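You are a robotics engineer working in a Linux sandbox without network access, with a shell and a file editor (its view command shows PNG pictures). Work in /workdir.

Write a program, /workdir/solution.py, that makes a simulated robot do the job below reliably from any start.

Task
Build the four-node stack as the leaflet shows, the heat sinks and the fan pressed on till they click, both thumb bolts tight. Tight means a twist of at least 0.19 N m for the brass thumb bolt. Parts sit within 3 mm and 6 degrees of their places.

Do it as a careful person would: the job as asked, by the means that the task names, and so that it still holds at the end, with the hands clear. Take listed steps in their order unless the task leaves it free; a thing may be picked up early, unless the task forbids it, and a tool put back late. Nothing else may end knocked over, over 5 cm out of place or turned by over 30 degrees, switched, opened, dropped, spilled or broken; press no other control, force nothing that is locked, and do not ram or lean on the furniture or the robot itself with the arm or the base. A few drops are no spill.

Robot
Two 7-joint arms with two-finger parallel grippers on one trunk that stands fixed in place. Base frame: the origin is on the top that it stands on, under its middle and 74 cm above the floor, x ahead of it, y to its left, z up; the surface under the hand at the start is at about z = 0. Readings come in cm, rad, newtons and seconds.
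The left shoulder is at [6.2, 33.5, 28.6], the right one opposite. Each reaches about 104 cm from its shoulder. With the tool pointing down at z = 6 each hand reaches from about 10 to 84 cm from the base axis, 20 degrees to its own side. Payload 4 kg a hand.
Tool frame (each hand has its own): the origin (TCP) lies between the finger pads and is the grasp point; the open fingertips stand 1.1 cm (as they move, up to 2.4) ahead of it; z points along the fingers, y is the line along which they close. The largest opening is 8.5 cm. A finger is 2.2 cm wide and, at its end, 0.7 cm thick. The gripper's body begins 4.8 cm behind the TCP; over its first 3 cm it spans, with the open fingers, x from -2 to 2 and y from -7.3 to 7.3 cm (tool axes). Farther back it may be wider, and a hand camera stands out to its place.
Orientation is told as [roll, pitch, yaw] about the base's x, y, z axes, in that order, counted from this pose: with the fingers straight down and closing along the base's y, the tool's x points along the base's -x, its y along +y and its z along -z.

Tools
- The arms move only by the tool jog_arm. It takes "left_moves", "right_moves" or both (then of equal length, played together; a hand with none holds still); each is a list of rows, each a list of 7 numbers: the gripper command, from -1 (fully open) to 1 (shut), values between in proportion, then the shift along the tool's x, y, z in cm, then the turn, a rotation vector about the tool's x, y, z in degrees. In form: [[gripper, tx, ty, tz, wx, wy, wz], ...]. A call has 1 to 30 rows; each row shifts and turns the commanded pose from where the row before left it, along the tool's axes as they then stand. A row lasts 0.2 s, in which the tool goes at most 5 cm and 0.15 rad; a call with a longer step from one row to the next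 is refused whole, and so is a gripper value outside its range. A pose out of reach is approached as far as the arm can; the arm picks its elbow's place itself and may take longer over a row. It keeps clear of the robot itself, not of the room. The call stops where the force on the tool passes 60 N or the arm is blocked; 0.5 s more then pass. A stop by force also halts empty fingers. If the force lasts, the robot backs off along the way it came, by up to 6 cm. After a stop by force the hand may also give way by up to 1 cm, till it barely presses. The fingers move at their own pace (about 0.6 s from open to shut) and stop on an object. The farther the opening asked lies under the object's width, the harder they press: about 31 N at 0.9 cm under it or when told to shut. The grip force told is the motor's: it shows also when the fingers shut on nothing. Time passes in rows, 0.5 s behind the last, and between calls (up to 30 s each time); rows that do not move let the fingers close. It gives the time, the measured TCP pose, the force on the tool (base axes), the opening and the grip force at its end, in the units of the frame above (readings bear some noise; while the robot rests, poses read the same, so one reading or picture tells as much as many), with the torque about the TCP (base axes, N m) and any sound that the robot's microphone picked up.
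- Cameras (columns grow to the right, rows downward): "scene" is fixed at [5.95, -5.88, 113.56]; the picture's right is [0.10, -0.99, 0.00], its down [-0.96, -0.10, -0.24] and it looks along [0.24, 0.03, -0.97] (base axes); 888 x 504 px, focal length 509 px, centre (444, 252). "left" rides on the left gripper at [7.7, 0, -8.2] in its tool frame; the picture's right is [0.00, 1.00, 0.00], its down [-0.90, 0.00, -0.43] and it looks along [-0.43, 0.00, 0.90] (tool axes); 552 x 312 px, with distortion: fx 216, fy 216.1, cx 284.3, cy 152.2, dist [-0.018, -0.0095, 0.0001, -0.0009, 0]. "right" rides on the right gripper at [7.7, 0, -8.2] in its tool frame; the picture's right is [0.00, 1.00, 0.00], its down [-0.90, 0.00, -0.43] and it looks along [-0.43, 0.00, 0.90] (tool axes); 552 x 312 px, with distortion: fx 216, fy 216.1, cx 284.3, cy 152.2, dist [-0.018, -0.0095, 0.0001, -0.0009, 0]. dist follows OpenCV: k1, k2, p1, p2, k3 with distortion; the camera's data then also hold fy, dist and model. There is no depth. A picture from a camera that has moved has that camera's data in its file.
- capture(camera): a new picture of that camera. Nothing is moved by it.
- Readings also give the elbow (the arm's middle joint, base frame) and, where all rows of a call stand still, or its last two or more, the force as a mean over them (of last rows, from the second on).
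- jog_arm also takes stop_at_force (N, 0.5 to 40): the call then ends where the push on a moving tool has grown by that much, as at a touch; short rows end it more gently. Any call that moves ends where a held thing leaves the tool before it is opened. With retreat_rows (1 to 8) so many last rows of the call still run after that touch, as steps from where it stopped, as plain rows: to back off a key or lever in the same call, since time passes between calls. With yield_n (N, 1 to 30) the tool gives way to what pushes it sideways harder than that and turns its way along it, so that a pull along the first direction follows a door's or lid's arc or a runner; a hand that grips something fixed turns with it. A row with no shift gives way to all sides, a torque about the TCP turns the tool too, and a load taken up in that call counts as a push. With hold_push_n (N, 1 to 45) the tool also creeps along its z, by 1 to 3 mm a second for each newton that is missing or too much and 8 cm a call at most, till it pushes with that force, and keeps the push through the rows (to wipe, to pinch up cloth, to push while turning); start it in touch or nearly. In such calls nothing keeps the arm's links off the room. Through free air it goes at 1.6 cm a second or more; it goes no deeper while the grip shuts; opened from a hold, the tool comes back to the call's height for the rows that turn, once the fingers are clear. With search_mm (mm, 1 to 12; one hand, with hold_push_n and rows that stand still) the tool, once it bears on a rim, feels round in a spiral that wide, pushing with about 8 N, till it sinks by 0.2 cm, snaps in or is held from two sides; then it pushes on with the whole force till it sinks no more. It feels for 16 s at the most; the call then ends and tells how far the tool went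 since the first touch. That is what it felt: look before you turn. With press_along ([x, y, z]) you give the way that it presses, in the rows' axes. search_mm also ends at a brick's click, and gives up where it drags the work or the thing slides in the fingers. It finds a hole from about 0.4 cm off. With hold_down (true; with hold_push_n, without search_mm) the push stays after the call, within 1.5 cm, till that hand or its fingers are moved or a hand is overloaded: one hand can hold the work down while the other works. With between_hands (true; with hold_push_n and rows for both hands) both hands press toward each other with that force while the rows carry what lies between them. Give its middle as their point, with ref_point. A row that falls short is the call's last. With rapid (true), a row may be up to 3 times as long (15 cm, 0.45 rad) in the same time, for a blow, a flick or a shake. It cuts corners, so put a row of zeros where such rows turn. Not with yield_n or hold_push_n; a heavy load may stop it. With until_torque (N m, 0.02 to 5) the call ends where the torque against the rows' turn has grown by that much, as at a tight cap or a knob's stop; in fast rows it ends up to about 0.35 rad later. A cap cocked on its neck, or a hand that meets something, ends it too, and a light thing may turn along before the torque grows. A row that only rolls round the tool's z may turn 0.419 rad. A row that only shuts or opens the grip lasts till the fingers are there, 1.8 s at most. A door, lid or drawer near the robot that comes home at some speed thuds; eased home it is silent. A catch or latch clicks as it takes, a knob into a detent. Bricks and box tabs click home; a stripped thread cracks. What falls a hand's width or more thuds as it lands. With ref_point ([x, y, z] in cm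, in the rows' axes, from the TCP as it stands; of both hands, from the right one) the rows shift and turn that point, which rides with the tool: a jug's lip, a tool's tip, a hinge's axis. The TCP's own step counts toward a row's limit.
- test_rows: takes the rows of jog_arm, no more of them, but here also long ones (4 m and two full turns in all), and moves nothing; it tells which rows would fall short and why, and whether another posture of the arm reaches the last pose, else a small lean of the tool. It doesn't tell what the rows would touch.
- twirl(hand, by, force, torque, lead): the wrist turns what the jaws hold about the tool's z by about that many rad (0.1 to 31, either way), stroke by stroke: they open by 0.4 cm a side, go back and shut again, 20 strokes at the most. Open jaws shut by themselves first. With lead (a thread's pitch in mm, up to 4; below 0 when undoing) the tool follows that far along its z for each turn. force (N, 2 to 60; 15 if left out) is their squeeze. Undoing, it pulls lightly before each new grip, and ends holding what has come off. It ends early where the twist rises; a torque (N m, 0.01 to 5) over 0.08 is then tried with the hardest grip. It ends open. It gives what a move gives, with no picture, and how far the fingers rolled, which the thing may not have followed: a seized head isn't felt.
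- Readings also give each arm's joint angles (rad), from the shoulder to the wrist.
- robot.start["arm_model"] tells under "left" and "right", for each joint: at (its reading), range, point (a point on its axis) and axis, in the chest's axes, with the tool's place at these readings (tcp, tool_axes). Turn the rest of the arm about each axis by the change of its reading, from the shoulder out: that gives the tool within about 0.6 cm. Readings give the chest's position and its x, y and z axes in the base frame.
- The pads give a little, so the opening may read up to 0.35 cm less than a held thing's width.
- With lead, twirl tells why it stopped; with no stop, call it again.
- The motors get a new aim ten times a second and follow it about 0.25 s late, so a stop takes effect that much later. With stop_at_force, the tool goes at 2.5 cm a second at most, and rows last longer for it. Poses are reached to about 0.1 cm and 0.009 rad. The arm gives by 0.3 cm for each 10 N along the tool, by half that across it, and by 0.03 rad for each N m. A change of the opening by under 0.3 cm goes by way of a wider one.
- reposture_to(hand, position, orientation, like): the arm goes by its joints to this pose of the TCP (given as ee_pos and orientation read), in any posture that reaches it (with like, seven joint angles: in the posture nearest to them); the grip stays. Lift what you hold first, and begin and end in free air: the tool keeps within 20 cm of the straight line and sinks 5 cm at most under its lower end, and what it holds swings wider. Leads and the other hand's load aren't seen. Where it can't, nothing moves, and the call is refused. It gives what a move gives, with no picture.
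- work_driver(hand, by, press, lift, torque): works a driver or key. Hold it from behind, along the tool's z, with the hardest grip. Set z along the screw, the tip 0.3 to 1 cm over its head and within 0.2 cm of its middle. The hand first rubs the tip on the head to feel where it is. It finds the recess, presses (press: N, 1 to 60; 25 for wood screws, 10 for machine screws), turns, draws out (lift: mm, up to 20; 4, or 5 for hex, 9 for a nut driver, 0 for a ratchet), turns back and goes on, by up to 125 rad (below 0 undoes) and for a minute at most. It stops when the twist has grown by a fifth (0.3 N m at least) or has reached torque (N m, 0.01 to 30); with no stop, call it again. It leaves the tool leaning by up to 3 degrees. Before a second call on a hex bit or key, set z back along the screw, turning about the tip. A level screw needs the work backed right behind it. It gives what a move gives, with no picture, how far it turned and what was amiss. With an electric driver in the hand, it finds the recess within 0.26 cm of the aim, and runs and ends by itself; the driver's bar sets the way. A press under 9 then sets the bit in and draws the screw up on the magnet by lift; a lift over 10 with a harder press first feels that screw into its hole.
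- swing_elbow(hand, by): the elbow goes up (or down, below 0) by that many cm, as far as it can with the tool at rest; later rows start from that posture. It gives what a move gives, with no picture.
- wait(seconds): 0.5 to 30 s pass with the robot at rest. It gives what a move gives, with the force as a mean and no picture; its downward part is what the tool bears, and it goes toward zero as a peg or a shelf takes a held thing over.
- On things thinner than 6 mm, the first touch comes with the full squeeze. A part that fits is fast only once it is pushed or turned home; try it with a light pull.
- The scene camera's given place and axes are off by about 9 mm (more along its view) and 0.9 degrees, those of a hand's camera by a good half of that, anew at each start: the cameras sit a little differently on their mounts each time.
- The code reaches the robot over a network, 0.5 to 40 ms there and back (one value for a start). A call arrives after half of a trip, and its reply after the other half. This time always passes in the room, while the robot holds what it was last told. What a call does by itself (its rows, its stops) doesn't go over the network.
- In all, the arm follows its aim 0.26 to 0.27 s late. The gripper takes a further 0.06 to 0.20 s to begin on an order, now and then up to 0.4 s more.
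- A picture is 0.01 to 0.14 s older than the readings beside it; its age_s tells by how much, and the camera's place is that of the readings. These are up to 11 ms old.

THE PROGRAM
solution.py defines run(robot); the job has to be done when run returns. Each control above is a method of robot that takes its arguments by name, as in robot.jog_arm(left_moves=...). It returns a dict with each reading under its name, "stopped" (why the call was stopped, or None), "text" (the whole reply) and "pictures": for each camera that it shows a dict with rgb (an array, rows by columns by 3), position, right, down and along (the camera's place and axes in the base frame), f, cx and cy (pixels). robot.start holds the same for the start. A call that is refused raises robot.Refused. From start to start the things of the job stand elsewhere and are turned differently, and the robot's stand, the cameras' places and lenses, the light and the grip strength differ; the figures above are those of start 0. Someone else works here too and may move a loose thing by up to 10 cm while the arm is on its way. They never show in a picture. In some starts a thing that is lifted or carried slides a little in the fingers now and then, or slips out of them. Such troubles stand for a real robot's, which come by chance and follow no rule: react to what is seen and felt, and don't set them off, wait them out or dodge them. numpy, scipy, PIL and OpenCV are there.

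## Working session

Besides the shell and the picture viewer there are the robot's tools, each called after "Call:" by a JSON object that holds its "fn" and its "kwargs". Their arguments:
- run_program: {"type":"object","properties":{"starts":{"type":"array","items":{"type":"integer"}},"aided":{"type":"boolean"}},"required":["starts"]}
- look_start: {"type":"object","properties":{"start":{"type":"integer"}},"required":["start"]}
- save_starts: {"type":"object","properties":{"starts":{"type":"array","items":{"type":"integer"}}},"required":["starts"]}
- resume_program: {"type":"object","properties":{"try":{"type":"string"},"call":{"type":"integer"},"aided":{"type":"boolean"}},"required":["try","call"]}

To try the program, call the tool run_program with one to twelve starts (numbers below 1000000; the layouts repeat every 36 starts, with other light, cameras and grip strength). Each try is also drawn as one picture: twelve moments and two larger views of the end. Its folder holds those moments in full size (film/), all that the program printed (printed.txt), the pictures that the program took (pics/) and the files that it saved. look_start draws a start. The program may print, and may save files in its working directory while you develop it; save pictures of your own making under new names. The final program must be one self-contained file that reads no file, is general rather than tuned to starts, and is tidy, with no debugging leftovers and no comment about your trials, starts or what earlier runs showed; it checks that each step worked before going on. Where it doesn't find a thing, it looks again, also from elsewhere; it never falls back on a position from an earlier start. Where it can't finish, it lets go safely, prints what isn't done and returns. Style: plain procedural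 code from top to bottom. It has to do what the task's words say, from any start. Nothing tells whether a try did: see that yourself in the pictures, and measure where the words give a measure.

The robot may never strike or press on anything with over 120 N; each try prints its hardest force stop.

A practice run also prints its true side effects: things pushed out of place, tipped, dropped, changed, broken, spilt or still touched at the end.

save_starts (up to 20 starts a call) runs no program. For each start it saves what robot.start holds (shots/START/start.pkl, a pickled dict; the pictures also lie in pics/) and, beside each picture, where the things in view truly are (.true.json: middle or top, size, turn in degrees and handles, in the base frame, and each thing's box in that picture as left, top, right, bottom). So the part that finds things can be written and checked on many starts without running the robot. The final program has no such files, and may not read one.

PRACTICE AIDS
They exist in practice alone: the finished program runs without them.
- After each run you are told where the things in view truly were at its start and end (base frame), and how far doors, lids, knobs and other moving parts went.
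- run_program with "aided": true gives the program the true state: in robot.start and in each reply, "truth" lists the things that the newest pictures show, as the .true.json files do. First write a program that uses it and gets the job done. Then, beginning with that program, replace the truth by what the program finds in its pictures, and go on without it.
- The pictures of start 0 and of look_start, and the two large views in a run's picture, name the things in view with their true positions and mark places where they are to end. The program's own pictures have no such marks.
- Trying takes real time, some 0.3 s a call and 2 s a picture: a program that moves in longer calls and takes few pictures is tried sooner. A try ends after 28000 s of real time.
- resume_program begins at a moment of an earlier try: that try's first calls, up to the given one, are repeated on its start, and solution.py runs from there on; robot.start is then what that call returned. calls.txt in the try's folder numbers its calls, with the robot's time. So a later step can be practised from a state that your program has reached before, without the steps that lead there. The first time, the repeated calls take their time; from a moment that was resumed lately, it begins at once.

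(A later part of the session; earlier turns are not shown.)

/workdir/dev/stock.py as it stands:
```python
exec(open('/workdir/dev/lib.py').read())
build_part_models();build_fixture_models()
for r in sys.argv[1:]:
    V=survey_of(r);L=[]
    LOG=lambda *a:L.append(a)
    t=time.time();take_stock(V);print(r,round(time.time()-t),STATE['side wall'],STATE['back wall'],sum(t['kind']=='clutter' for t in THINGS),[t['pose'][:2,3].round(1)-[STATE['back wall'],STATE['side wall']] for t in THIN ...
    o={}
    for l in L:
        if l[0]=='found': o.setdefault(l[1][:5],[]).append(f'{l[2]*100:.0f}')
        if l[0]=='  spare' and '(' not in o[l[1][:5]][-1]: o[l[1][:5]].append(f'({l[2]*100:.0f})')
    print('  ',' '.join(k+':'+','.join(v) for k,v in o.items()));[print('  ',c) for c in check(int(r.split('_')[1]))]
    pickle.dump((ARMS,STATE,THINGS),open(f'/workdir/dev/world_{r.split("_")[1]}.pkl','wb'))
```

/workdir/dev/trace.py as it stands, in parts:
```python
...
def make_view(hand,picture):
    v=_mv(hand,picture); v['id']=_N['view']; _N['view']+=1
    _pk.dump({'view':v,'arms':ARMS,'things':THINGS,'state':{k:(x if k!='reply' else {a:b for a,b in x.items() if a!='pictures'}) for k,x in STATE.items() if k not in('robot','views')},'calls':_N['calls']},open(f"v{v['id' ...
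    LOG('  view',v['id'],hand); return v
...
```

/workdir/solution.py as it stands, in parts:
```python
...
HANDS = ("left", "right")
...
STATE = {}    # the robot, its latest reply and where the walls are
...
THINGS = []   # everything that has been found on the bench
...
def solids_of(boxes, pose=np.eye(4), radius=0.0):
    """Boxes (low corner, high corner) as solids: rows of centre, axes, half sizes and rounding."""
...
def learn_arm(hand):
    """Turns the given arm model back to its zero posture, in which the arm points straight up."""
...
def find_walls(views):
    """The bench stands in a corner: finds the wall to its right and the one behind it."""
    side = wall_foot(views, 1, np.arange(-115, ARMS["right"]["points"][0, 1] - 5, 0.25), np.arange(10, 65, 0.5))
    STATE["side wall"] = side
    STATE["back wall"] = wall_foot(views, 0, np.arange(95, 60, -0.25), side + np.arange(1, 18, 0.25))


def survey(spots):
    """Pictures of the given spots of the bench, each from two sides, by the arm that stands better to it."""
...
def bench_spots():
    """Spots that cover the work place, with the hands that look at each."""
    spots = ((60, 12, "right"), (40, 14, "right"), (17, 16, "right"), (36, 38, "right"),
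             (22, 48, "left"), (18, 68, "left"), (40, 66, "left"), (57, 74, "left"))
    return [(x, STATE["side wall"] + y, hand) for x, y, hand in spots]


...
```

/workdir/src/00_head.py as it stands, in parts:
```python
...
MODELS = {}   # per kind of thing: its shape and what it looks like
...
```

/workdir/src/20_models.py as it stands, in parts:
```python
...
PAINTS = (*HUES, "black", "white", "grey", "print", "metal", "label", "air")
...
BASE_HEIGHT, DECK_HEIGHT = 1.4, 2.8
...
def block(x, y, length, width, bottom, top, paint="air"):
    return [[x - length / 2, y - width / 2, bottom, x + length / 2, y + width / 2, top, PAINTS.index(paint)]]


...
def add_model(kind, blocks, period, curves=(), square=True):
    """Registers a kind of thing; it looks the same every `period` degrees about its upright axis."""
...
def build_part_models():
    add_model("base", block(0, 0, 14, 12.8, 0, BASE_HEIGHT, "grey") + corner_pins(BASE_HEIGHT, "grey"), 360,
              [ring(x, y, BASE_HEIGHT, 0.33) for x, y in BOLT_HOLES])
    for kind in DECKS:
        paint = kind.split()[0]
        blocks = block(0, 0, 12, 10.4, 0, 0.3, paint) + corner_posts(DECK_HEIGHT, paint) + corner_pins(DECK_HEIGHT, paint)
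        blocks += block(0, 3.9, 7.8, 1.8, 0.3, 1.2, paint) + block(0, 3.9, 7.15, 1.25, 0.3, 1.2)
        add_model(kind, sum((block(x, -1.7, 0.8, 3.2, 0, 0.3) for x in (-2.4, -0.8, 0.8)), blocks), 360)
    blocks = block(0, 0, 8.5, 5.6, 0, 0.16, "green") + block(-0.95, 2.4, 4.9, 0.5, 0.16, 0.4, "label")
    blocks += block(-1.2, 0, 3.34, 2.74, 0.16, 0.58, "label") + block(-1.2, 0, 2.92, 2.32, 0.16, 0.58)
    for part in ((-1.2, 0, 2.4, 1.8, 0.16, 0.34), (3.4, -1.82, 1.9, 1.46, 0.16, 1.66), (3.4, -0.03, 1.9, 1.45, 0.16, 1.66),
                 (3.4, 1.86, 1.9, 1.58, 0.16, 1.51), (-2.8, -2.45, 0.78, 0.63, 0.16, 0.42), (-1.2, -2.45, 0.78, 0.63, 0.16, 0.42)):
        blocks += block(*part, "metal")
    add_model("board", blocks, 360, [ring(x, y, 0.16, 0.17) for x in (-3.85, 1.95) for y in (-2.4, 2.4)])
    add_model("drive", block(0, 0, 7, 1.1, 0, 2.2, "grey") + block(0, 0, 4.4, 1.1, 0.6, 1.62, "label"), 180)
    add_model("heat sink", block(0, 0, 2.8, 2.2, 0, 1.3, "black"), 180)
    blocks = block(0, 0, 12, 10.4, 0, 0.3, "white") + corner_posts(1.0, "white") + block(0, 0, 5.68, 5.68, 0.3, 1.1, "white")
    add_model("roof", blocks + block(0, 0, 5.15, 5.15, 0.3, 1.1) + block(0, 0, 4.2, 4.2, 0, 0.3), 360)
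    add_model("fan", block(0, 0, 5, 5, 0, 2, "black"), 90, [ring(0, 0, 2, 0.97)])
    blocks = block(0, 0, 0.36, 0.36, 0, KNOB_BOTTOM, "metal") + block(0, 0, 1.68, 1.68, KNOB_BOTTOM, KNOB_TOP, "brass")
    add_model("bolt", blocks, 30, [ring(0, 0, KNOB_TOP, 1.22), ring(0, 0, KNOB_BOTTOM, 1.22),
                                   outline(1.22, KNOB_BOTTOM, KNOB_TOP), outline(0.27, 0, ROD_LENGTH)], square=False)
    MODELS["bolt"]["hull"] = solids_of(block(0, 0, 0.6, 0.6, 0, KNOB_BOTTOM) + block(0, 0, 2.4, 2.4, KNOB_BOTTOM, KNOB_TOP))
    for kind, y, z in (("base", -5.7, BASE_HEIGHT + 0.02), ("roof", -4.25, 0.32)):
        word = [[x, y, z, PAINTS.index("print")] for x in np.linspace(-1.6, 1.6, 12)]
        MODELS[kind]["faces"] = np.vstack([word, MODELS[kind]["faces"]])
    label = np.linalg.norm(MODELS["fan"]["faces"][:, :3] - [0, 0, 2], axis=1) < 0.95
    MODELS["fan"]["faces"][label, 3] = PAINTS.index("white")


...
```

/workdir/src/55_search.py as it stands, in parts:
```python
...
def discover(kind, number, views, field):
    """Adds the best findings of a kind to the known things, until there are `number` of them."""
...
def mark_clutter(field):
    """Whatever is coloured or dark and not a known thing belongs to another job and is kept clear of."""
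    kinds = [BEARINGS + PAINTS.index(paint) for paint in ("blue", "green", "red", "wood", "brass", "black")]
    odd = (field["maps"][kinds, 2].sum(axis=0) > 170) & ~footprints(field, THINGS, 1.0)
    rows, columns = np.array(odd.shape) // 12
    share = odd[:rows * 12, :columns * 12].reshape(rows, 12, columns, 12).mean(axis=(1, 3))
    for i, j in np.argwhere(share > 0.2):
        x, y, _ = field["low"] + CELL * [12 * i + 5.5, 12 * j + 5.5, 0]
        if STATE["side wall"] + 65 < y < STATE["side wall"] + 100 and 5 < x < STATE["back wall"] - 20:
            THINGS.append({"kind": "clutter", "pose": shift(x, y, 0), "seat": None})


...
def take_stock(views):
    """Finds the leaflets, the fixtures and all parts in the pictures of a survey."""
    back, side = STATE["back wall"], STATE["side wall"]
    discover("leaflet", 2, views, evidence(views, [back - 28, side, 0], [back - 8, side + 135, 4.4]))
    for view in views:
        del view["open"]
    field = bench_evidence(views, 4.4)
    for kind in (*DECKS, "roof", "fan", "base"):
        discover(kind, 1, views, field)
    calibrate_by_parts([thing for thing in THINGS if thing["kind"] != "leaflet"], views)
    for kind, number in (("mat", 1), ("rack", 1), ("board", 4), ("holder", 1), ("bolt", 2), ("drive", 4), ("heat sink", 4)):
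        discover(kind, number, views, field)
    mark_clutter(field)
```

View /workdir/viz/a.jpg

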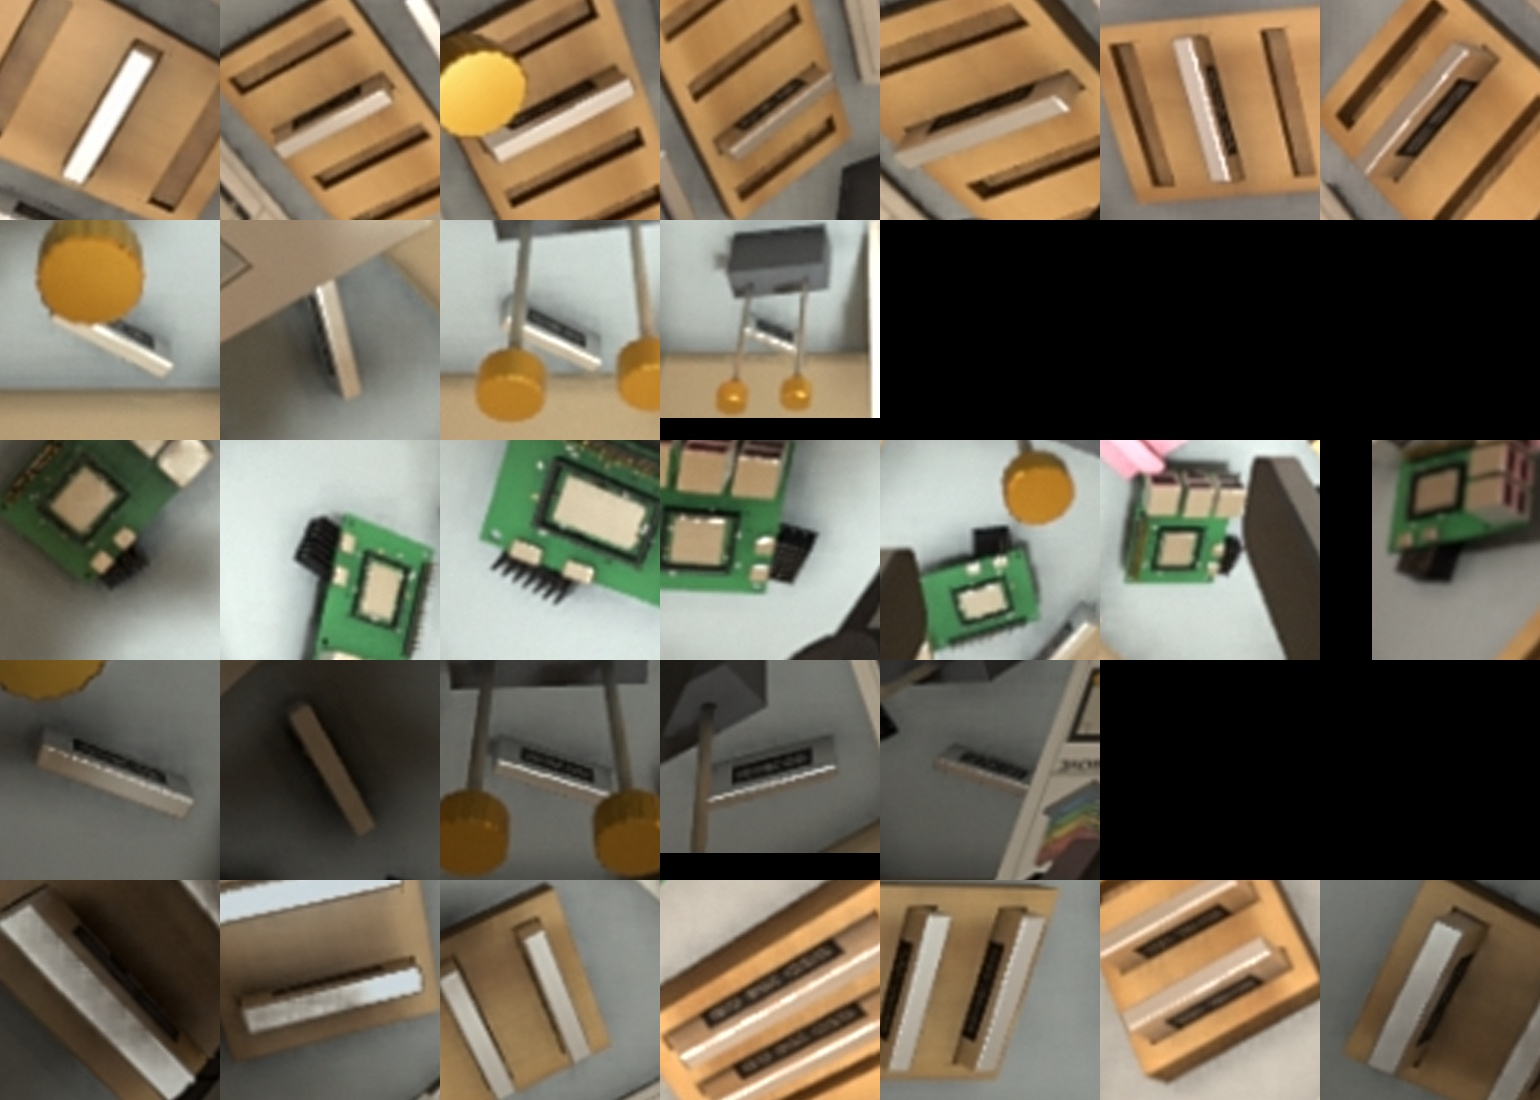

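```bash
cd /workdir && python - <<'EOF'
s=open('src/20_models.py').read()
s=s.replace('''    add_model("drive", block(0, 0, 7, 1.1, 0, 2.2, "grey") + block(0, 0, 4.4, 1.1, 0.6, 1.62, "label"), 180)
''','''    blocks = block(0, 0, 7, 1.1, 0, 2.2, "metal") + block(0, 0, 4.4, 1.1, 0.6, 1.62, "black")
    add_model("drive", blocks, 180)
''')
s=s.replace('''    for kind, y, z in (("base", -5.7, BASE_HEIGHT + 0.02), ("roof", -4.25, 0.32)):
        word = [[x, y, z, PAINTS.index("print")] for x in np.linspace(-1.6, 1.6, 12)]
        MODELS[kind]["faces"] = np.vstack([word, MODELS[kind]["faces"]])
''','''    for kind, half, y, z, paint in (("base", 1.6, -5.7, BASE_HEIGHT, "print"), ("roof", 1.6, -4.25, 0.3, "print"),
                                    ("drive", 3.2, 0, 2.2, "grey")):
        stripe = [[x, y, z + 0.02, PAINTS.index(paint)] for x in np.linspace(-half, half, 12)]
        MODELS[kind]["faces"] = np.vstack([stripe, MODELS[kind]["faces"]])
''')
open('src/20_models.py','w').write(s)
s=open('src/55_search.py').read()
s=s.replace('''    for kind, number in (("mat", 1), ("rack", 1), ("board", 4), ("holder", 1), ("bolt", 2), ("drive", 4), ("heat sink", 4)):
        discover(kind, number, views, field)
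    mark_clutter(field)
''','''    for kind, number in (("mat", 1), ("rack", 1), ("board", 4)):
        discover(kind, number, views, field)
    mark_clutter(field)
    for kind, number in (("holder", 1), ("bolt", 2), ("drive", 4), ("heat sink", 4)):
        discover(kind, number, views, field)
''')
s=s.replace('"wood", "brass", "black")]','"wood", "brass")]').replace("Whatever is coloured or dark and","Whatever is coloured and")
open('src/55_search.py','w').write(s)
EOF
python dev/stock.py 9_0 9_2 9_19
```

```text
9_0 24 -44.25 74.75 15 [array([-20.15, 107.85]), array([-20.25,  43.25]), array([-19.15,  69.95]), array([-22.45,  12.15])]
   leafl:63,60 blue :55,(11) green:53 yello:51,(12) red d:57 roof:50 fan:61,(14) base:57,(40) mat:46 rack:58 board:49,40,37,37 holde:56,(24) bolt:48,44 drive:43,36,34,34,(34) heat :51,48,43,40,(19)
   BAD drive [34.0, 11.9, 1.1] yaw 71.0 tilt 0: d 32.16 dyaw 19.4 dtilt 0.0 sc 0.34
9_2 24 -89.5 69.5 14 [array([-21.3,  44. ]), array([-20. , 105.5]), array([-20.3,  76. ]), array([-17.4,  14.7])]
   leafl:53,48 blue :49,(10) green:46 yello:39,(10) red d:49 roof:35 fan:47,(15) base:56,(37) mat:24 rack:41 board:44,38,38,36 holde:61,(32) bolt:52,51 drive:54,35,34,33,(27) heat :45,39,38
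   BAD drive [32.5, -48.0, 1.1] yaw 91.0 tilt 0: d 18.32 dyaw 86.9 dtilt 0.0 sc 0.35
   BAD heat sink [41.0, -79.0, 0.7] yaw -146.0 tilt 0: d 15.76 dyaw 2.6 dtilt 0.0 sc 0.45
9_19 25 -89.5 69.75 14 [array([-20.05,  42.4 ]), array([-20.35, 105.5 ]), array([-24.35,  74.2 ]), array([-34.15,  97.2 ])]
   leafl:60,49 blue :55,(11) green:52 yello:47,(11) red d:55 roof:37,(14) fan:55,(15) base:57,(39) mat:44 rack:46 board:45,40,36,33 holde:58,(58) drive:35,35,33,32,(32) heat :47,47,47,41
   BAD drive [59.1, -76.1, 1.1] yaw -112.0 tilt 0: d 19.86 dyaw 67.5 dtilt 0.0 sc 0.32
```

```bash
cd /workdir && cat > dev/e5.py <<'EOF'


def run(robot):
    STATE.update(robot=robot, reply=robot.start)
    for hand in HANDS:
        learn_arm(hand)
    views=[make_view(h,robot.start['pictures'][h]) for h in HANDS]
    find_walls(views)
    STATE['back wall']=68
    side=STATE['side wall']
    MODELS['unseen']={'hull':solids_of([[44,side,0,80,side+130,16],[57,side+19,0,80,side+130,27]])}
    THINGS.append({'kind':'unseen','pose':np.eye(4)})
    survey(bench_spots())
EOF
cat >> dev/trace.py <<'EOF'
def DESC(p): return f"[{p[0,3]:.2f} {p[1,3]:.2f} {p[2,3]:.2f}] yaw {np.degrees(np.arctan2(p[1,0],p[0,0])):.1f} tilt {np.degrees(np.arccos(np.clip(p[2,2],-1,1))):.1f}"
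EOF
cat src/*.py dev/e5.py dev/trace.py > solution.py
```

```text
(no output)
```

Call:
{"fn": "run_program", "kwargs": {"starts": [1,3,4,5,6,7,8,9,10,11,12,13]}}

```text
start 1: the program ran to its end; ended at 67 s after 53 calls; force stops 0; side effects: none; picture: runs/010_start1/film.png
truly, at the start (base frame, cm): stack base middle [28.4, 0.4, 1.0], turned -87.0 degrees; blue deck middle [41.5, 32.5, 1.7], turned -92.0 degrees; node board middle [34.5, -33.1, 2.4], turned 163.0 degrees; silver drive middle [64.1, -30.6, 1.1], turned -155.0 degrees; green deck middle [22.0, 18.0, 1.7], turned -91.0 degrees; node board middle [22.0, -30.4, 2.1], turned 120.0 degrees; silver drive middle [46.2, -14.5, 1.6], turned 0.0 degrees; yellow deck middle [20.9, 33.4, 1.7], turned -122.0 degrees; node board middle [47.1, -4.4, 2.0], turned -145.0 degrees; silver drive middle [45.4, -35.9, 1.1], turned 177.0 degrees; red deck middle [36.6, 16.2, 1.7], turned -81.0 degrees; node board middle [17.4, -16.2, 0.8], turned 85.0 degrees; silver drive middle [46.4, -28.6, 1.1], turned 31.0 degrees; white roof middle [43.8, 0.9, 0.6], turned -85.0 degrees; black heat sink middle [26.2, -40.5, 0.7], turned 59.0 degrees; black heat sink middle [59.2, -39.6, 0.7], turned -131.0 degrees
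truly, at the end (base frame, cm): stack base middle [28.4, 0.4, 1.0], turned -87.0 degrees; blue deck middle [41.5, 32.5, 1.7], turned -92.0 degrees; node board middle [34.5, -33.1, 2.4], turned 163.0 degrees; silver drive middle [64.1, -30.6, 1.1], turned -155.0 degrees; green deck middle [22.0, 18.0, 1.7], turned -91.0 degrees; node board middle [22.0, -30.4, 2.1], turned 120.0 degrees; silver drive middle [46.2, -14.5, 1.6], turned 0.0 degrees; yellow deck middle [20.9, 33.4, 1.7], turned -122.0 degrees; node board middle [47.1, -4.4, 2.0], turned -145.0 degrees; silver drive middle [45.4, -35.9, 1.1], turned 177.0 degrees; red deck middle [36.6, 16.2, 1.7], turned -81.0 degrees; node board middle [17.4, -16.2, 0.8], turned 85.0 degrees; silver drive middle [46.4, -28.6, 1.1], turned 31.0 degrees; white roof middle [43.8, 0.9, 0.6], turned -85.0 degrees; black heat sink middle [26.2, -40.5, 0.7], turned 59.0 degrees; black heat sink middle [59.2, -39.6, 0.7], turned -131.0 degrees

start 3: the program ran to its end; ended at 79 s after 55 calls; force stops 0; side effects: none; picture: runs/010_start3/film.png
truly, at the start (base frame, cm): stack base middle [27.7, -3.3, 1.0], turned -84.0 degrees; blue deck middle [49.5, 31.4, 1.7], turned 1.0 degrees; node board middle [15.6, -23.4, 0.8], turned -14.0 degrees; silver drive middle [52.0, -19.2, 1.1], turned -89.0 degrees; green deck middle [14.3, 14.5, 1.7], turned 28.0 degrees; node board middle [43.9, -40.8, 0.8], turned 9.0 degrees; silver drive middle [66.1, -30.7, 1.1], turned -8.0 degrees; yellow deck middle [22.5, 34.4, 1.7], turned -89.0 degrees; node board middle [35.8, -21.6, 2.4], turned -104.0 degrees; silver drive middle [46.6, -30.8, 1.1], turned -167.0 degrees; red deck middle [44.0, 16.5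, 1.7], turned -94.0 degrees; node board middle [26.4, -17.6, 2.4], turned 104.0 degrees; silver drive middle [46.0, -23.2, 1.6], turned 0.0 degrees; white roof middle [45.0, -0.1, 0.6], turned -14.0 degrees; black heat sink middle [35.7, -38.5, 0.7], turned 123.0 degrees; black heat sink middle [44.4, -35.3, 0.7], turned -98.0 degrees
truly, at the end (base frame, cm): stack base middle [27.7, -3.3, 1.0], turned -84.0 degrees; blue deck middle [49.5, 31.4, 1.7], turned 1.0 degrees; node board middle [15.6, -23.4, 0.8], turned -14.0 degrees; silver drive middle [52.0, -19.2, 1.1], turned -89.0 degrees; green deck middle [14.3, 14.5, 1.7], turned 28.0 degrees; node board middle [43.9, -40.8, 0.8], turned 9.0 degrees; silver drive middle [66.1, -30.7, 1.1], turned -8.0 degrees; yellow deck middle [22.5, 34.4, 1.7], turned -89.0 degrees; node board middle [35.8, -21.6, 2.4], turned -104.0 degrees; silver drive middle [46.6, -30.8, 1.1], turned -167.0 degrees; red deck middle [44.0, 16.5, 1.7], turned -94.0 degrees; node board middle [26.4, -17.6, 2.4], turned 104.0 degrees; silver drive middle [46.0, -23.2, 1.6], turned 0.0 degrees; white roof middle [45.0, -0.1, 0.6], turned -14.0 degrees; black heat sink middle [35.7, -38.5, 0.7], turned 123.0 degrees; black heat sink middle [44.4, -35.3, 0.7], turned -98.0 degrees

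start 4: the program ran to its end; ended at 73 s after 54 calls; force stops 0; side effects: none; picture: runs/010_start4/film.png
truly, at the start (base frame, cm): stack base middle [27.9, 0.9, 1.0], turned -86.0 degrees; blue deck middle [42.4, 32.8, 1.7], turned 98.0 degrees; node board middle [15.0, 1.6, 0.8], turned -4.0 degrees; silver drive middle [46.0, -9.1, 1.6], turned -4.0 degrees; green deck middle [27.3, 16.3, 1.7], turned -173.0 degrees; node board middle [19.5, -36.5, 0.8], turned -41.0 degrees; silver drive middle [44.4, -27.3, 1.1], turned -34.0 degrees; yellow deck middle [26.0, 31.2, 1.7], turned 18.0 degrees; node board middle [15.8, -24.0, 0.8], turned -74.0 degrees; silver drive middle [64.9, -28.3, 1.1], turned 36.0 degrees; red deck middle [44.2, 17.2, 1.7], turned -84.0 degrees; node board middle [42.1, -38.6, 1.6], turned 4.0 degrees; silver drive middle [52.6, -19.5, 1.1], turned 89.0 degrees; white roof middle [42.5, 2.1, 0.6], turned 98.0 degrees; black heat sink middle [43.9, -34.8, 0.7], turned -121.0 degrees; black heat sink middle [33.2, -39.3, 0.7], turned -71.0 degrees
truly, at the end (base frame, cm): stack base middle [27.9, 0.9, 1.0], turned -86.0 degrees; blue deck middle [42.4, 32.8, 1.7], turned 98.0 degrees; node board middle [15.0, 1.6, 0.8], turned -4.0 degrees; silver drive middle [46.0, -9.1, 1.6], turned -4.0 degrees; green deck middle [27.3, 16.3, 1.7], turned -173.0 degrees; node board middle [19.5, -36.5, 0.8], turned -41.0 degrees; silver drive middle [44.4, -27.3, 1.1], turned -34.0 degrees; yellow deck middle [26.0, 31.2, 1.7], turned 18.0 degrees; node board middle [15.8, -24.0, 0.8], turned -74.0 degrees; silver drive middle [64.9, -28.3, 1.1], turned 36.0 degrees; red deck middle [44.2, 17.2, 1.7], turned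 -84.0 degrees; node board middle [42.1, -38.6, 1.6], turned 4.0 degrees; silver drive middle [52.6, -19.5, 1.1], turned 89.0 degrees; white roof middle [42.5, 2.1, 0.6], turned 98.0 degrees; black heat sink middle [43.9, -34.8, 0.7], turned -121.0 degrees; black heat sink middle [33.2, -39.3, 0.7], turned -71.0 degrees

start 5: the program ran to its end; ended at 77 s after 55 calls; force stops 0; side effects: none; picture: runs/010_start5/film.png
truly, at the start (base frame, cm): stack base middle [23.6, -0.9, 1.0], turned 45.0 degrees; blue deck middle [43.0, 31.3, 1.7], turned -88.0 degrees; node board middle [20.5, -38.0, 0.8], turned 153.0 degrees; silver drive middle [46.2, -10.5, 1.6], turned 0.0 degrees; green deck middle [26.1, 17.2, 1.7], turned -101.0 degrees; node board middle [15.9, -18.7, 0.8], turned 70.0 degrees; silver drive middle [46.2, -14.5, 1.6], turned 0.0 degrees; yellow deck middle [25.7, 31.8, 1.7], turned -91.0 degrees; node board middle [39.8, 3.0, 1.7], turned -146.0 degrees; silver drive middle [46.2, -18.5, 1.6], turned 0.0 degrees; red deck middle [40.6, 16.7, 1.7], turned -87.0 degrees; node board middle [28.2, -25.6, 2.2], turned -179.0 degrees; silver drive middle [46.2, -22.5, 1.6], turned 0.0 degrees; white roof middle [44.9, -0.4, 0.6], turned -99.0 degrees; black heat sink middle [30.6, -39.5, 0.7], turned 135.0 degrees; black heat sink middle [46.8, -41.2, 0.7], turned 167.0 degrees
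truly, at the end (base frame, cm): stack base middle [23.6, -0.9, 1.0], turned 45.0 degrees; blue deck middle [43.0, 31.3, 1.7], turned -88.0 degrees; node board middle [20.5, -38.0, 0.8], turned 153.0 degrees; silver drive middle [46.2, -10.5, 1.6], turned 0.0 degrees; green deck middle [26.1, 17.2, 1.7], turned -101.0 degrees; node board middle [15.9, -18.7, 0.8], turned 70.0 degrees; silver drive middle [46.2, -14.5, 1.6], turned 0.0 degrees; yellow deck middle [25.7, 31.8, 1.7], turned -91.0 degrees; node board middle [39.8, 3.0, 1.7], turned -146.0 degrees; silver drive middle [46.2, -18.5, 1.6], turned 0.0 degrees; red deck middle [40.6, 16.7, 1.7], turned -87.0 degrees; node board middle [28.2, -25.6, 2.2], turned -179.0 degrees; silver drive middle [46.2, -22.5, 1.6], turned 0.0 degrees; white roof middle [44.9, -0.4, 0.6], turned -99.0 degrees; black heat sink middle [30.6, -39.5, 0.7], turned 135.0 degrees; black heat sink middle [46.8, -41.2, 0.7], turned 167.0 degrees

start 6: the program ran to its end; ended at 74 s after 55 calls; force stops 0; side effects: none; picture: runs/010_start6/film.png
truly, at the start (base frame, cm): stack base middle [24.6, -5.4, 1.0], turned -92.0 degrees; blue deck middle [41.9, 26.5, 1.7], turned -85.0 degrees; node board middle [28.2, -44.1, 0.8], turned 3.0 degrees; silver drive middle [47.6, -43.2, 1.1], turned -66.0 degrees; green deck middle [23.4, 10.2, 1.7], turned -102.0 degrees; node board middle [16.6, -28.9, 0.8], turned -111.0 degrees; silver drive middle [62.7, -33.1, 1.1], turned 179.0 degrees; yellow deck middle [23.6, 26.0, 1.7], turned -24.0 degrees; node board middle [37.0, -5.3, 1.8], turned 95.0 degrees; silver drive middle [47.8, -22.1, 1.6], turned 0.0 degrees; red deck middle [43.3, 11.6, 1.7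], turned -92.0 degrees; node board middle [65.0, -40.7, 0.8], turned -179.0 degrees; silver drive middle [47.7, -26.1, 1.6], turned 0.0 degrees; white roof middle [41.8, -4.5, 0.6], turned -92.0 degrees; black heat sink middle [42.2, -39.9, 0.7], turned 24.0 degrees; black heat sink middle [39.0, -47.7, 0.7], turned -6.0 degrees
truly, at the end (base frame, cm): stack base middle [24.6, -5.4, 1.0], turned -92.0 degrees; blue deck middle [41.9, 26.5, 1.7], turned -85.0 degrees; node board middle [28.2, -44.1, 0.8], turned 3.0 degrees; silver drive middle [47.6, -43.2, 1.1], turned -66.0 degrees; green deck middle [23.4, 10.2, 1.7], turned -102.0 degrees; node board middle [16.6, -28.9, 0.8], turned -111.0 degrees; silver drive middle [62.7, -33.1, 1.1], turned 179.0 degrees; yellow deck middle [23.6, 26.0, 1.7], turned -24.0 degrees; node board middle [37.0, -5.3, 1.8], turned 95.0 degrees; silver drive middle [47.8, -22.1, 1.6], turned 0.0 degrees; red deck middle [43.3, 11.6, 1.7], turned -92.0 degrees; node board middle [65.0, -40.7, 0.8], turned -179.0 degrees; silver drive middle [47.7, -26.1, 1.6], turned 0.0 degrees; white roof middle [41.8, -4.5, 0.6], turned -92.0 degrees; black heat sink middle [42.2, -39.9, 0.7], turned 24.0 degrees; black heat sink middle [39.0, -47.7, 0.7], turned -6.0 degrees

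start 7: the program ran to its end; ended at 68 s after 52 calls; force stops 0; side effects: none; picture: runs/010_start7/film.png
truly, at the start (base frame, cm): stack base middle [23.2, -3.7, 1.0], turned -11.0 degrees; blue deck middle [40.7, 32.4, 1.7], turned -84.0 degrees; node board middle [15.4, -23.8, 2.4], turned -24.0 degrees; silver drive middle [47.2, -9.6, 1.6], turned -4.0 degrees; green deck middle [24.9, 15.6, 1.7], turned -120.0 degrees; node board middle [19.9, -39.0, 1.9], turned 60.0 degrees; silver drive middle [42.3, -29.4, 1.1], turned -7.0 degrees; yellow deck middle [20.1, 34.1, 1.7], turned -94.0 degrees; node board middle [37.8, 1.2, 1.6], turned -172.0 degrees; silver drive middle [46.7, -17.6, 1.6], turned -4.0 degrees; red deck middle [43.5, 18.1, 1.7], turned -92.0 degrees; node board middle [63.0, -38.2, 1.5], turned 118.0 degrees; silver drive middle [43.5, -38.6, 1.1], turned -83.0 degrees; white roof middle [42.9, 0.6, 0.6], turned -97.0 degrees; black heat sink middle [48.3, -39.4, 0.7], turned 165.0 degrees; black heat sink middle [32.8, -41.9, 0.7], turned 39.0 degrees
truly, at the end (base frame, cm): stack base middle [23.2, -3.7, 1.0], turned -11.0 degrees; blue deck middle [40.7, 32.4, 1.7], turned -84.0 degrees; node board middle [15.4, -23.8, 2.4], turned -24.0 degrees; silver drive middle [47.2, -9.6, 1.6], turned -4.0 degrees; green deck middle [24.9, 15.6, 1.7], turned -120.0 degrees; node board middle [19.9, -39.0, 1.9], turned 60.0 degrees; silver drive middle [42.3, -29.4, 1.1], turned -7.0 degrees; yellow deck middle [20.1, 34.1, 1.7], turned -94.0 degrees; node board middle [37.8, 1.2, 1.6], turned -172.0 degrees; silver drive middle [46.7, -17.6, 1.6], turned -4.0 degrees; red deck middle [43.5, 18.1, 1.7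], turned -92.0 degrees; node board middle [63.0, -38.2, 1.5], turned 118.0 degrees; silver drive middle [43.5, -38.6, 1.1], turned -83.0 degrees; white roof middle [42.9, 0.6, 0.6], turned -97.0 degrees; black heat sink middle [48.3, -39.4, 0.7], turned 165.0 degrees; black heat sink middle [32.8, -41.9, 0.7], turned 39.0 degrees

start 8: the program ran to its end; ended at 77 s after 54 calls; force stops 0; side effects: none; picture: runs/010_start8/film.png
truly, at the start (base frame, cm): stack base middle [29.9, -0.1, 1.0], turned -84.0 degrees; blue deck middle [44.3, 30.7, 1.7], turned -92.0 degrees; node board middle [17.3, 0.6, 0.8], turned -100.0 degrees; silver drive middle [45.5, -11.4, 1.6], turned 4.0 degrees; green deck middle [12.1, 15.0, 1.7], turned -57.0 degrees; node board middle [17.4, -27.8, 2.3], turned 105.0 degrees; silver drive middle [45.8, -15.4, 1.6], turned 4.0 degrees; yellow deck middle [28.8, 22.7, 1.7], turned -98.0 degrees; node board middle [45.3, -0.3, 1.9], turned -160.0 degrees; silver drive middle [28.6, -38.5, 1.1], turned -139.0 degrees; red deck middle [42.3, 15.4, 1.7], turned -88.0 degrees; node board middle [44.6, -36.9, 0.8], turned -152.0 degrees; silver drive middle [46.3, -23.3, 1.6], turned 4.0 degrees; white roof middle [44.7, 0.5, 0.6], turned -92.0 degrees; black heat sink middle [16.2, -23.2, 0.7], turned -173.0 degrees; black heat sink middle [50.0, -29.5, 0.7], turned 37.0 degrees
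truly, at the end (base frame, cm): stack base middle [29.9, -0.1, 1.0], turned -84.0 degrees; blue deck middle [44.3, 30.7, 1.7], turned -92.0 degrees; node board middle [17.3, 0.6, 0.8], turned -100.0 degrees; silver drive middle [45.5, -11.4, 1.6], turned 4.0 degrees; green deck middle [12.1, 15.0, 1.7], turned -57.0 degrees; node board middle [17.4, -27.8, 2.3], turned 105.0 degrees; silver drive middle [45.8, -15.4, 1.6], turned 4.0 degrees; yellow deck middle [28.8, 22.7, 1.7], turned -98.0 degrees; node board middle [45.3, -0.3, 1.9], turned -160.0 degrees; silver drive middle [28.6, -38.5, 1.1], turned -139.0 degrees; red deck middle [42.3, 15.4, 1.7], turned -88.0 degrees; node board middle [44.6, -36.9, 0.8], turned -152.0 degrees; silver drive middle [46.3, -23.3, 1.6], turned 4.0 degrees; white roof middle [44.7, 0.5, 0.6], turned -92.0 degrees; black heat sink middle [16.2, -23.2, 0.7], turned -173.0 degrees; black heat sink middle [50.0, -29.5, 0.7], turned 37.0 degrees

start 9: the program ran to its end; ended at 68 s after 54 calls; force stops 0; side effects: none; picture: runs/010_start9/film.png
truly, at the start (base frame, cm): stack base middle [24.4, -21.0, 1.0], turned -92.0 degrees; blue deck middle [37.7, 11.6, 1.7], turned -90.0 degrees; node board middle [21.5, -32.2, 1.8], turned 2.0 degrees; silver drive middle [46.4, -32.3, 1.6], turned -1.0 degrees; green deck middle [20.5, -3.6, 1.7], turned -71.0 degrees; node board middle [20.5, -44.2, 1.8], turned 137.0 degrees; silver drive middle [45.2, -29.7, 1.1], turned -179.0 degrees; yellow deck middle [13.6, 15.0, 1.7], turned 108.0 degrees; node board middle [45.1, -52.7, 0.8], turned 92.0 degrees; silver drive middle [46.2, -40.3, 1.6], turned -1.0 degrees; red deck middle [37.4, -3.8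, 1.7], turned -89.0 degrees; node board middle [44.2, -23.6, 2.1], turned -84.0 degrees; silver drive middle [46.2, -44.3, 1.6], turned -1.0 degrees; white roof middle [41.8, -20.8, 0.6], turned 9.0 degrees; black heat sink middle [40.9, -50.4, 0.7], turned -92.0 degrees; black heat sink middle [29.9, -58.5, 0.7], turned 107.0 degrees
truly, at the end (base frame, cm): stack base middle [24.4, -21.0, 1.0], turned -92.0 degrees; blue deck middle [37.7, 11.6, 1.7], turned -90.0 degrees; node board middle [21.5, -32.2, 1.8], turned 2.0 degrees; silver drive middle [46.4, -32.3, 1.6], turned -1.0 degrees; green deck middle [20.5, -3.6, 1.7], turned -71.0 degrees; node board middle [20.5, -44.2, 1.8], turned 137.0 degrees; silver drive middle [45.2, -29.7, 1.1], turned -179.0 degrees; yellow deck middle [13.6, 15.0, 1.7], turned 108.0 degrees; node board middle [45.1, -52.7, 0.8], turned 92.0 degrees; silver drive middle [46.2, -40.3, 1.6], turned -1.0 degrees; red deck middle [37.4, -3.8, 1.7], turned -89.0 degrees; node board middle [44.2, -23.6, 2.1], turned -84.0 degrees; silver drive middle [46.2, -44.3, 1.6], turned -1.0 degrees; white roof middle [41.8, -20.8, 0.6], turned 9.0 degrees; black heat sink middle [40.9, -50.4, 0.7], turned -92.0 degrees; black heat sink middle [29.9, -58.5, 0.7], turned 107.0 degrees

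start 10: the program ran to its end; ended at 71 s after 54 calls; force stops 0; side effects: none; picture: runs/010_start10/film.png
truly, at the start (base frame, cm): stack base middle [25.5, -28.8, 1.0], turned -86.0 degrees; blue deck middle [40.3, 2.2, 1.7], turned -80.0 degrees; node board middle [13.5, -42.5, 2.0], turned -162.0 degrees; silver drive middle [46.3, -39.2, 1.6], turned 9.0 degrees; green deck middle [25.3, -12.9, 1.7], turned -94.0 degrees; node board middle [19.4, -55.9, 2.6], turned 31.0 degrees; silver drive middle [46.9, -43.2, 1.6], turned 9.0 degrees; yellow deck middle [13.8, 3.8, 1.7], turned -115.0 degrees; node board middle [27.7, -45.8, 2.4], turned 11.0 degrees; silver drive middle [47.6, -47.1, 1.6], turned 9.0 degrees; red deck middle [44.0, -13.2, 1.7], turned -91.0 degrees; node board middle [44.1, -64.8, 1.5], turned 126.0 degrees; silver drive middle [33.6, -69.5, 1.1], turned -12.0 degrees; white roof middle [44.3, -28.5, 0.6], turned -13.0 degrees; black heat sink middle [17.3, -68.4, 0.7], turned -133.0 degrees; black heat sink middle [38.0, -63.2, 0.7], turned -152.0 degrees
truly, at the end (base frame, cm): stack base middle [25.5, -28.8, 1.0], turned -86.0 degrees; blue deck middle [40.3, 2.2, 1.7], turned -80.0 degrees; node board middle [13.5, -42.5, 2.0], turned -162.0 degrees; silver drive middle [46.3, -39.2, 1.6], turned 9.0 degrees; green deck middle [25.3, -12.9, 1.7], turned -94.0 degrees; node board middle [19.4, -55.9, 2.6], turned 31.0 degrees; silver drive middle [46.9, -43.2, 1.6], turned 9.0 degrees; yellow deck middle [13.8, 3.8, 1.7], turned -115.0 degrees; node board middle [27.7, -45.8, 2.4], turned 11.0 degrees; silver drive middle [47.6, -47.1, 1.6], turned 9.0 degrees; red deck middle [44.0, -13.2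, 1.7], turned -91.0 degrees; node board middle [44.1, -64.8, 1.5], turned 126.0 degrees; silver drive middle [33.6, -69.5, 1.1], turned -12.0 degrees; white roof middle [44.3, -28.5, 0.6], turned -13.0 degrees; black heat sink middle [17.3, -68.4, 0.7], turned -133.0 degrees; black heat sink middle [38.0, -63.2, 0.7], turned -152.0 degrees

start 11: the program ran to its end; ended at 81 s after 55 calls; force stops 0; side effects: none; picture: runs/010_start11/film.png
truly, at the start (base frame, cm): stack base middle [23.8, -1.2, 1.0], turned -24.0 degrees; blue deck middle [44.0, 31.2, 1.7], turned -87.0 degrees; node board middle [22.5, -17.6, 2.6], turned 161.0 degrees; silver drive middle [32.8, -39.9, 1.1], turned -141.0 degrees; green deck middle [18.8, 15.6, 1.7], turned -94.0 degrees; node board middle [37.3, -11.8, 1.9], turned 97.0 degrees; silver drive middle [48.0, -13.3, 1.6], turned 2.0 degrees; yellow deck middle [26.0, 32.2, 1.7], turned -104.0 degrees; node board middle [44.3, -38.1, 1.5], turned -154.0 degrees; silver drive middle [65.7, -28.9, 1.1], turned 23.0 degrees; red deck middle [41.7, 16.8, 1.7], turned -88.0 degrees; node board middle [47.1, -3.1, 1.8], turned -154.0 degrees; silver drive middle [48.3, -21.3, 1.6], turned 2.0 degrees; white roof middle [44.4, 2.0, 0.6], turned -88.0 degrees; black heat sink middle [12.4, -21.8, 0.7], turned -12.0 degrees; black heat sink middle [21.8, -37.7, 0.7], turned 153.0 degrees
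truly, at the end (base frame, cm): stack base middle [23.8, -1.2, 1.0], turned -24.0 degrees; blue deck middle [44.0, 31.2, 1.7], turned -87.0 degrees; node board middle [22.5, -17.6, 2.6], turned 161.0 degrees; silver drive middle [32.8, -39.9, 1.1], turned -141.0 degrees; green deck middle [18.8, 15.6, 1.7], turned -94.0 degrees; node board middle [37.3, -11.8, 1.9], turned 97.0 degrees; silver drive middle [48.0, -13.3, 1.6], turned 2.0 degrees; yellow deck middle [26.0, 32.2, 1.7], turned -104.0 degrees; node board middle [44.3, -38.1, 1.5], turned -154.0 degrees; silver drive middle [65.7, -28.9, 1.1], turned 23.0 degrees; red deck middle [41.7, 16.8, 1.7], turned -88.0 degrees; node board middle [47.1, -3.1, 1.8], turned -154.0 degrees; silver drive middle [48.3, -21.3, 1.6], turned 2.0 degrees; white roof middle [44.4, 2.0, 0.6], turned -88.0 degrees; black heat sink middle [12.4, -21.8, 0.7], turned -12.0 degrees; black heat sink middle [21.8, -37.7, 0.7], turned 153.0 degrees

start 12: the program ran to its end; ended at 72 s after 56 calls; force stops 0; side effects: none; picture: runs/010_start12/film.png
truly, at the start (base frame, cm): stack base middle [23.0, -14.6, 1.0], turned -89.0 degrees; blue deck middle [37.4, 17.8, 1.7], turned -91.0 degrees; node board middle [17.1, -28.8, 2.4], turned 103.0 degrees; silver drive middle [60.0, -42.4, 1.1], turned -155.0 degrees; green deck middle [14.8, 1.9, 1.7], turned -101.0 degrees; node board middle [15.6, -42.5, 2.0], turned -150.0 degrees; silver drive middle [42.0, -28.5, 1.6], turned 1.0 degrees; yellow deck middle [22.7, 17.0, 1.7], turned -93.0 degrees; node board middle [30.5, -28.0, 2.1], turned 23.0 degrees; silver drive middle [35.5, -37.9, 0.6], turned 94.0 degrees; red deck middle [33.8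, 0.7, 1.7], turned -92.0 degrees; node board middle [38.3, -49.6, 2.0], turned -110.0 degrees; silver drive middle [58.3, -53.2, 1.1], turned 35.0 degrees; white roof middle [41.2, -14.5, 0.6], turned -94.0 degrees; black heat sink middle [61.3, -47.6, 0.7], turned -86.0 degrees; black heat sink middle [20.1, -53.1, 0.7], turned 96.0 degrees
truly, at the end (base frame, cm): stack base middle [23.0, -14.6, 1.0], turned -89.0 degrees; blue deck middle [37.4, 17.8, 1.7], turned -91.0 degrees; node board middle [17.1, -28.8, 2.4], turned 103.0 degrees; silver drive middle [60.0, -42.4, 1.1], turned -155.0 degrees; green deck middle [14.8, 1.9, 1.7], turned -101.0 degrees; node board middle [15.6, -42.5, 2.0], turned -150.0 degrees; silver drive middle [42.0, -28.5, 1.6], turned 1.0 degrees; yellow deck middle [22.7, 17.0, 1.7], turned -93.0 degrees; node board middle [30.5, -28.0, 2.1], turned 23.0 degrees; silver drive middle [35.5, -37.9, 0.6], turned 94.0 degrees; red deck middle [33.8, 0.7, 1.7], turned -92.0 degrees; node board middle [38.3, -49.6, 2.0], turned -110.0 degrees; silver drive middle [58.3, -53.2, 1.1], turned 35.0 degrees; white roof middle [41.2, -14.5, 0.6], turned -94.0 degrees; black heat sink middle [61.3, -47.6, 0.7], turned -86.0 degrees; black heat sink middle [20.1, -53.1, 0.7], turned 96.0 degrees

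start 13: the program ran to its end; ended at 72 s after 53 calls; force stops 0; side effects: none; picture: runs/010_start13/film.png
truly, at the start (base frame, cm): stack base middle [21.2, -12.7, 1.0], turned 164.0 degrees; blue deck middle [40.0, 21.9, 1.7], turned 83.0 degrees; node board middle [20.5, -29.3, 2.0], turned -114.0 degrees; silver drive middle [63.9, -40.1, 1.1], turned 138.0 degrees; green deck middle [21.0, 5.0, 1.7], turned -13.0 degrees; node board middle [18.2, -40.9, 1.2], turned 33.0 degrees; silver drive middle [46.5, -37.9, 1.1], turned 2.0 degrees; yellow deck middle [20.1, 24.6, 1.7], turned -22.0 degrees; node board middle [32.4, -32.1, 2.4], turned -63.0 degrees; silver drive middle [46.2, -28.5, 1.6], turned 0.0 degrees; red deck middle [45.6, 5.5, 1.7], turned -96.0 degrees; node board middle [38.4, -43.3, 2.4], turned 1.0 degrees; silver drive middle [46.2, -32.5, 1.6], turned 0.0 degrees; white roof middle [46.0, -9.7, 0.6], turned -84.0 degrees; black heat sink middle [37.7, -49.8, 0.7], turned -109.0 degrees; black heat sink middle [57.0, -38.9, 0.7], turned -156.0 degrees
truly, at the end (base frame, cm): stack base middle [21.2, -12.7, 1.0], turned 164.0 degrees; blue deck middle [40.0, 21.9, 1.7], turned 83.0 degrees; node board middle [20.5, -29.3, 2.0], turned -114.0 degrees; silver drive middle [63.9, -40.1, 1.1], turned 138.0 degrees; green deck middle [21.0, 5.0, 1.7], turned -13.0 degrees; node board middle [18.2, -40.9, 1.2], turned 33.0 degrees; silver drive middle [46.5, -37.9, 1.1], turned 2.0 degrees; yellow deck middle [20.1, 24.6, 1.7], turned -22.0 degrees; node board middle [32.4, -32.1, 2.4], turned -63.0 degrees; silver drive middle [46.2, -28.5, 1.6], turned 0.0 degrees; red deck middle [45.6, 5.5, 1.7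], turned -96.0 degrees; node board middle [38.4, -43.3, 2.4], turned 1.0 degrees; silver drive middle [46.2, -32.5, 1.6], turned 0.0 degrees; white roof middle [46.0, -9.7, 0.6], turned -84.0 degrees; black heat sink middle [37.7, -49.8, 0.7], turned -109.0 degrees; black heat sink middle [57.0, -38.9, 0.7], turned -156.0 degrees
```

```bash
cd /workdir; grep -c view runs/010*/log.txt | tr '\n' ' '; grep -h "REFUSED\|stopped" runs/010*/log.txt | cut -c1-250; tail -qn1 runs/010*/log.txt | tr '\n' ' '
```

```text
runs/010_start1/log.txt:18 runs/010_start10/log.txt:18 runs/010_start11/log.txt:18 runs/010_start12/log.txt:18 runs/010_start13/log.txt:18 runs/010_start3/log.txt:18 runs/010_start4/log.txt:18 runs/010_start5/log.txt:18 runs/010_start6/log.txt:18 runs/010_start7/log.txt:18 runs/010_start8/log.txt:18 runs/010_start9/log.txt:18 [53 66s r42 c1] END [54 71s r41 c1] END [55 80s r50 c1] END [56 72s r43 c1] END [53 72s r45 c1] END [55 79s r49 c1] END [54 73s r45 c1] END [55 77s r49 c2] END [55 74s r42 c1] END [52 68s r39 c1] END [54 77s r46 c1] END [54 68s r42 c1] END 
```

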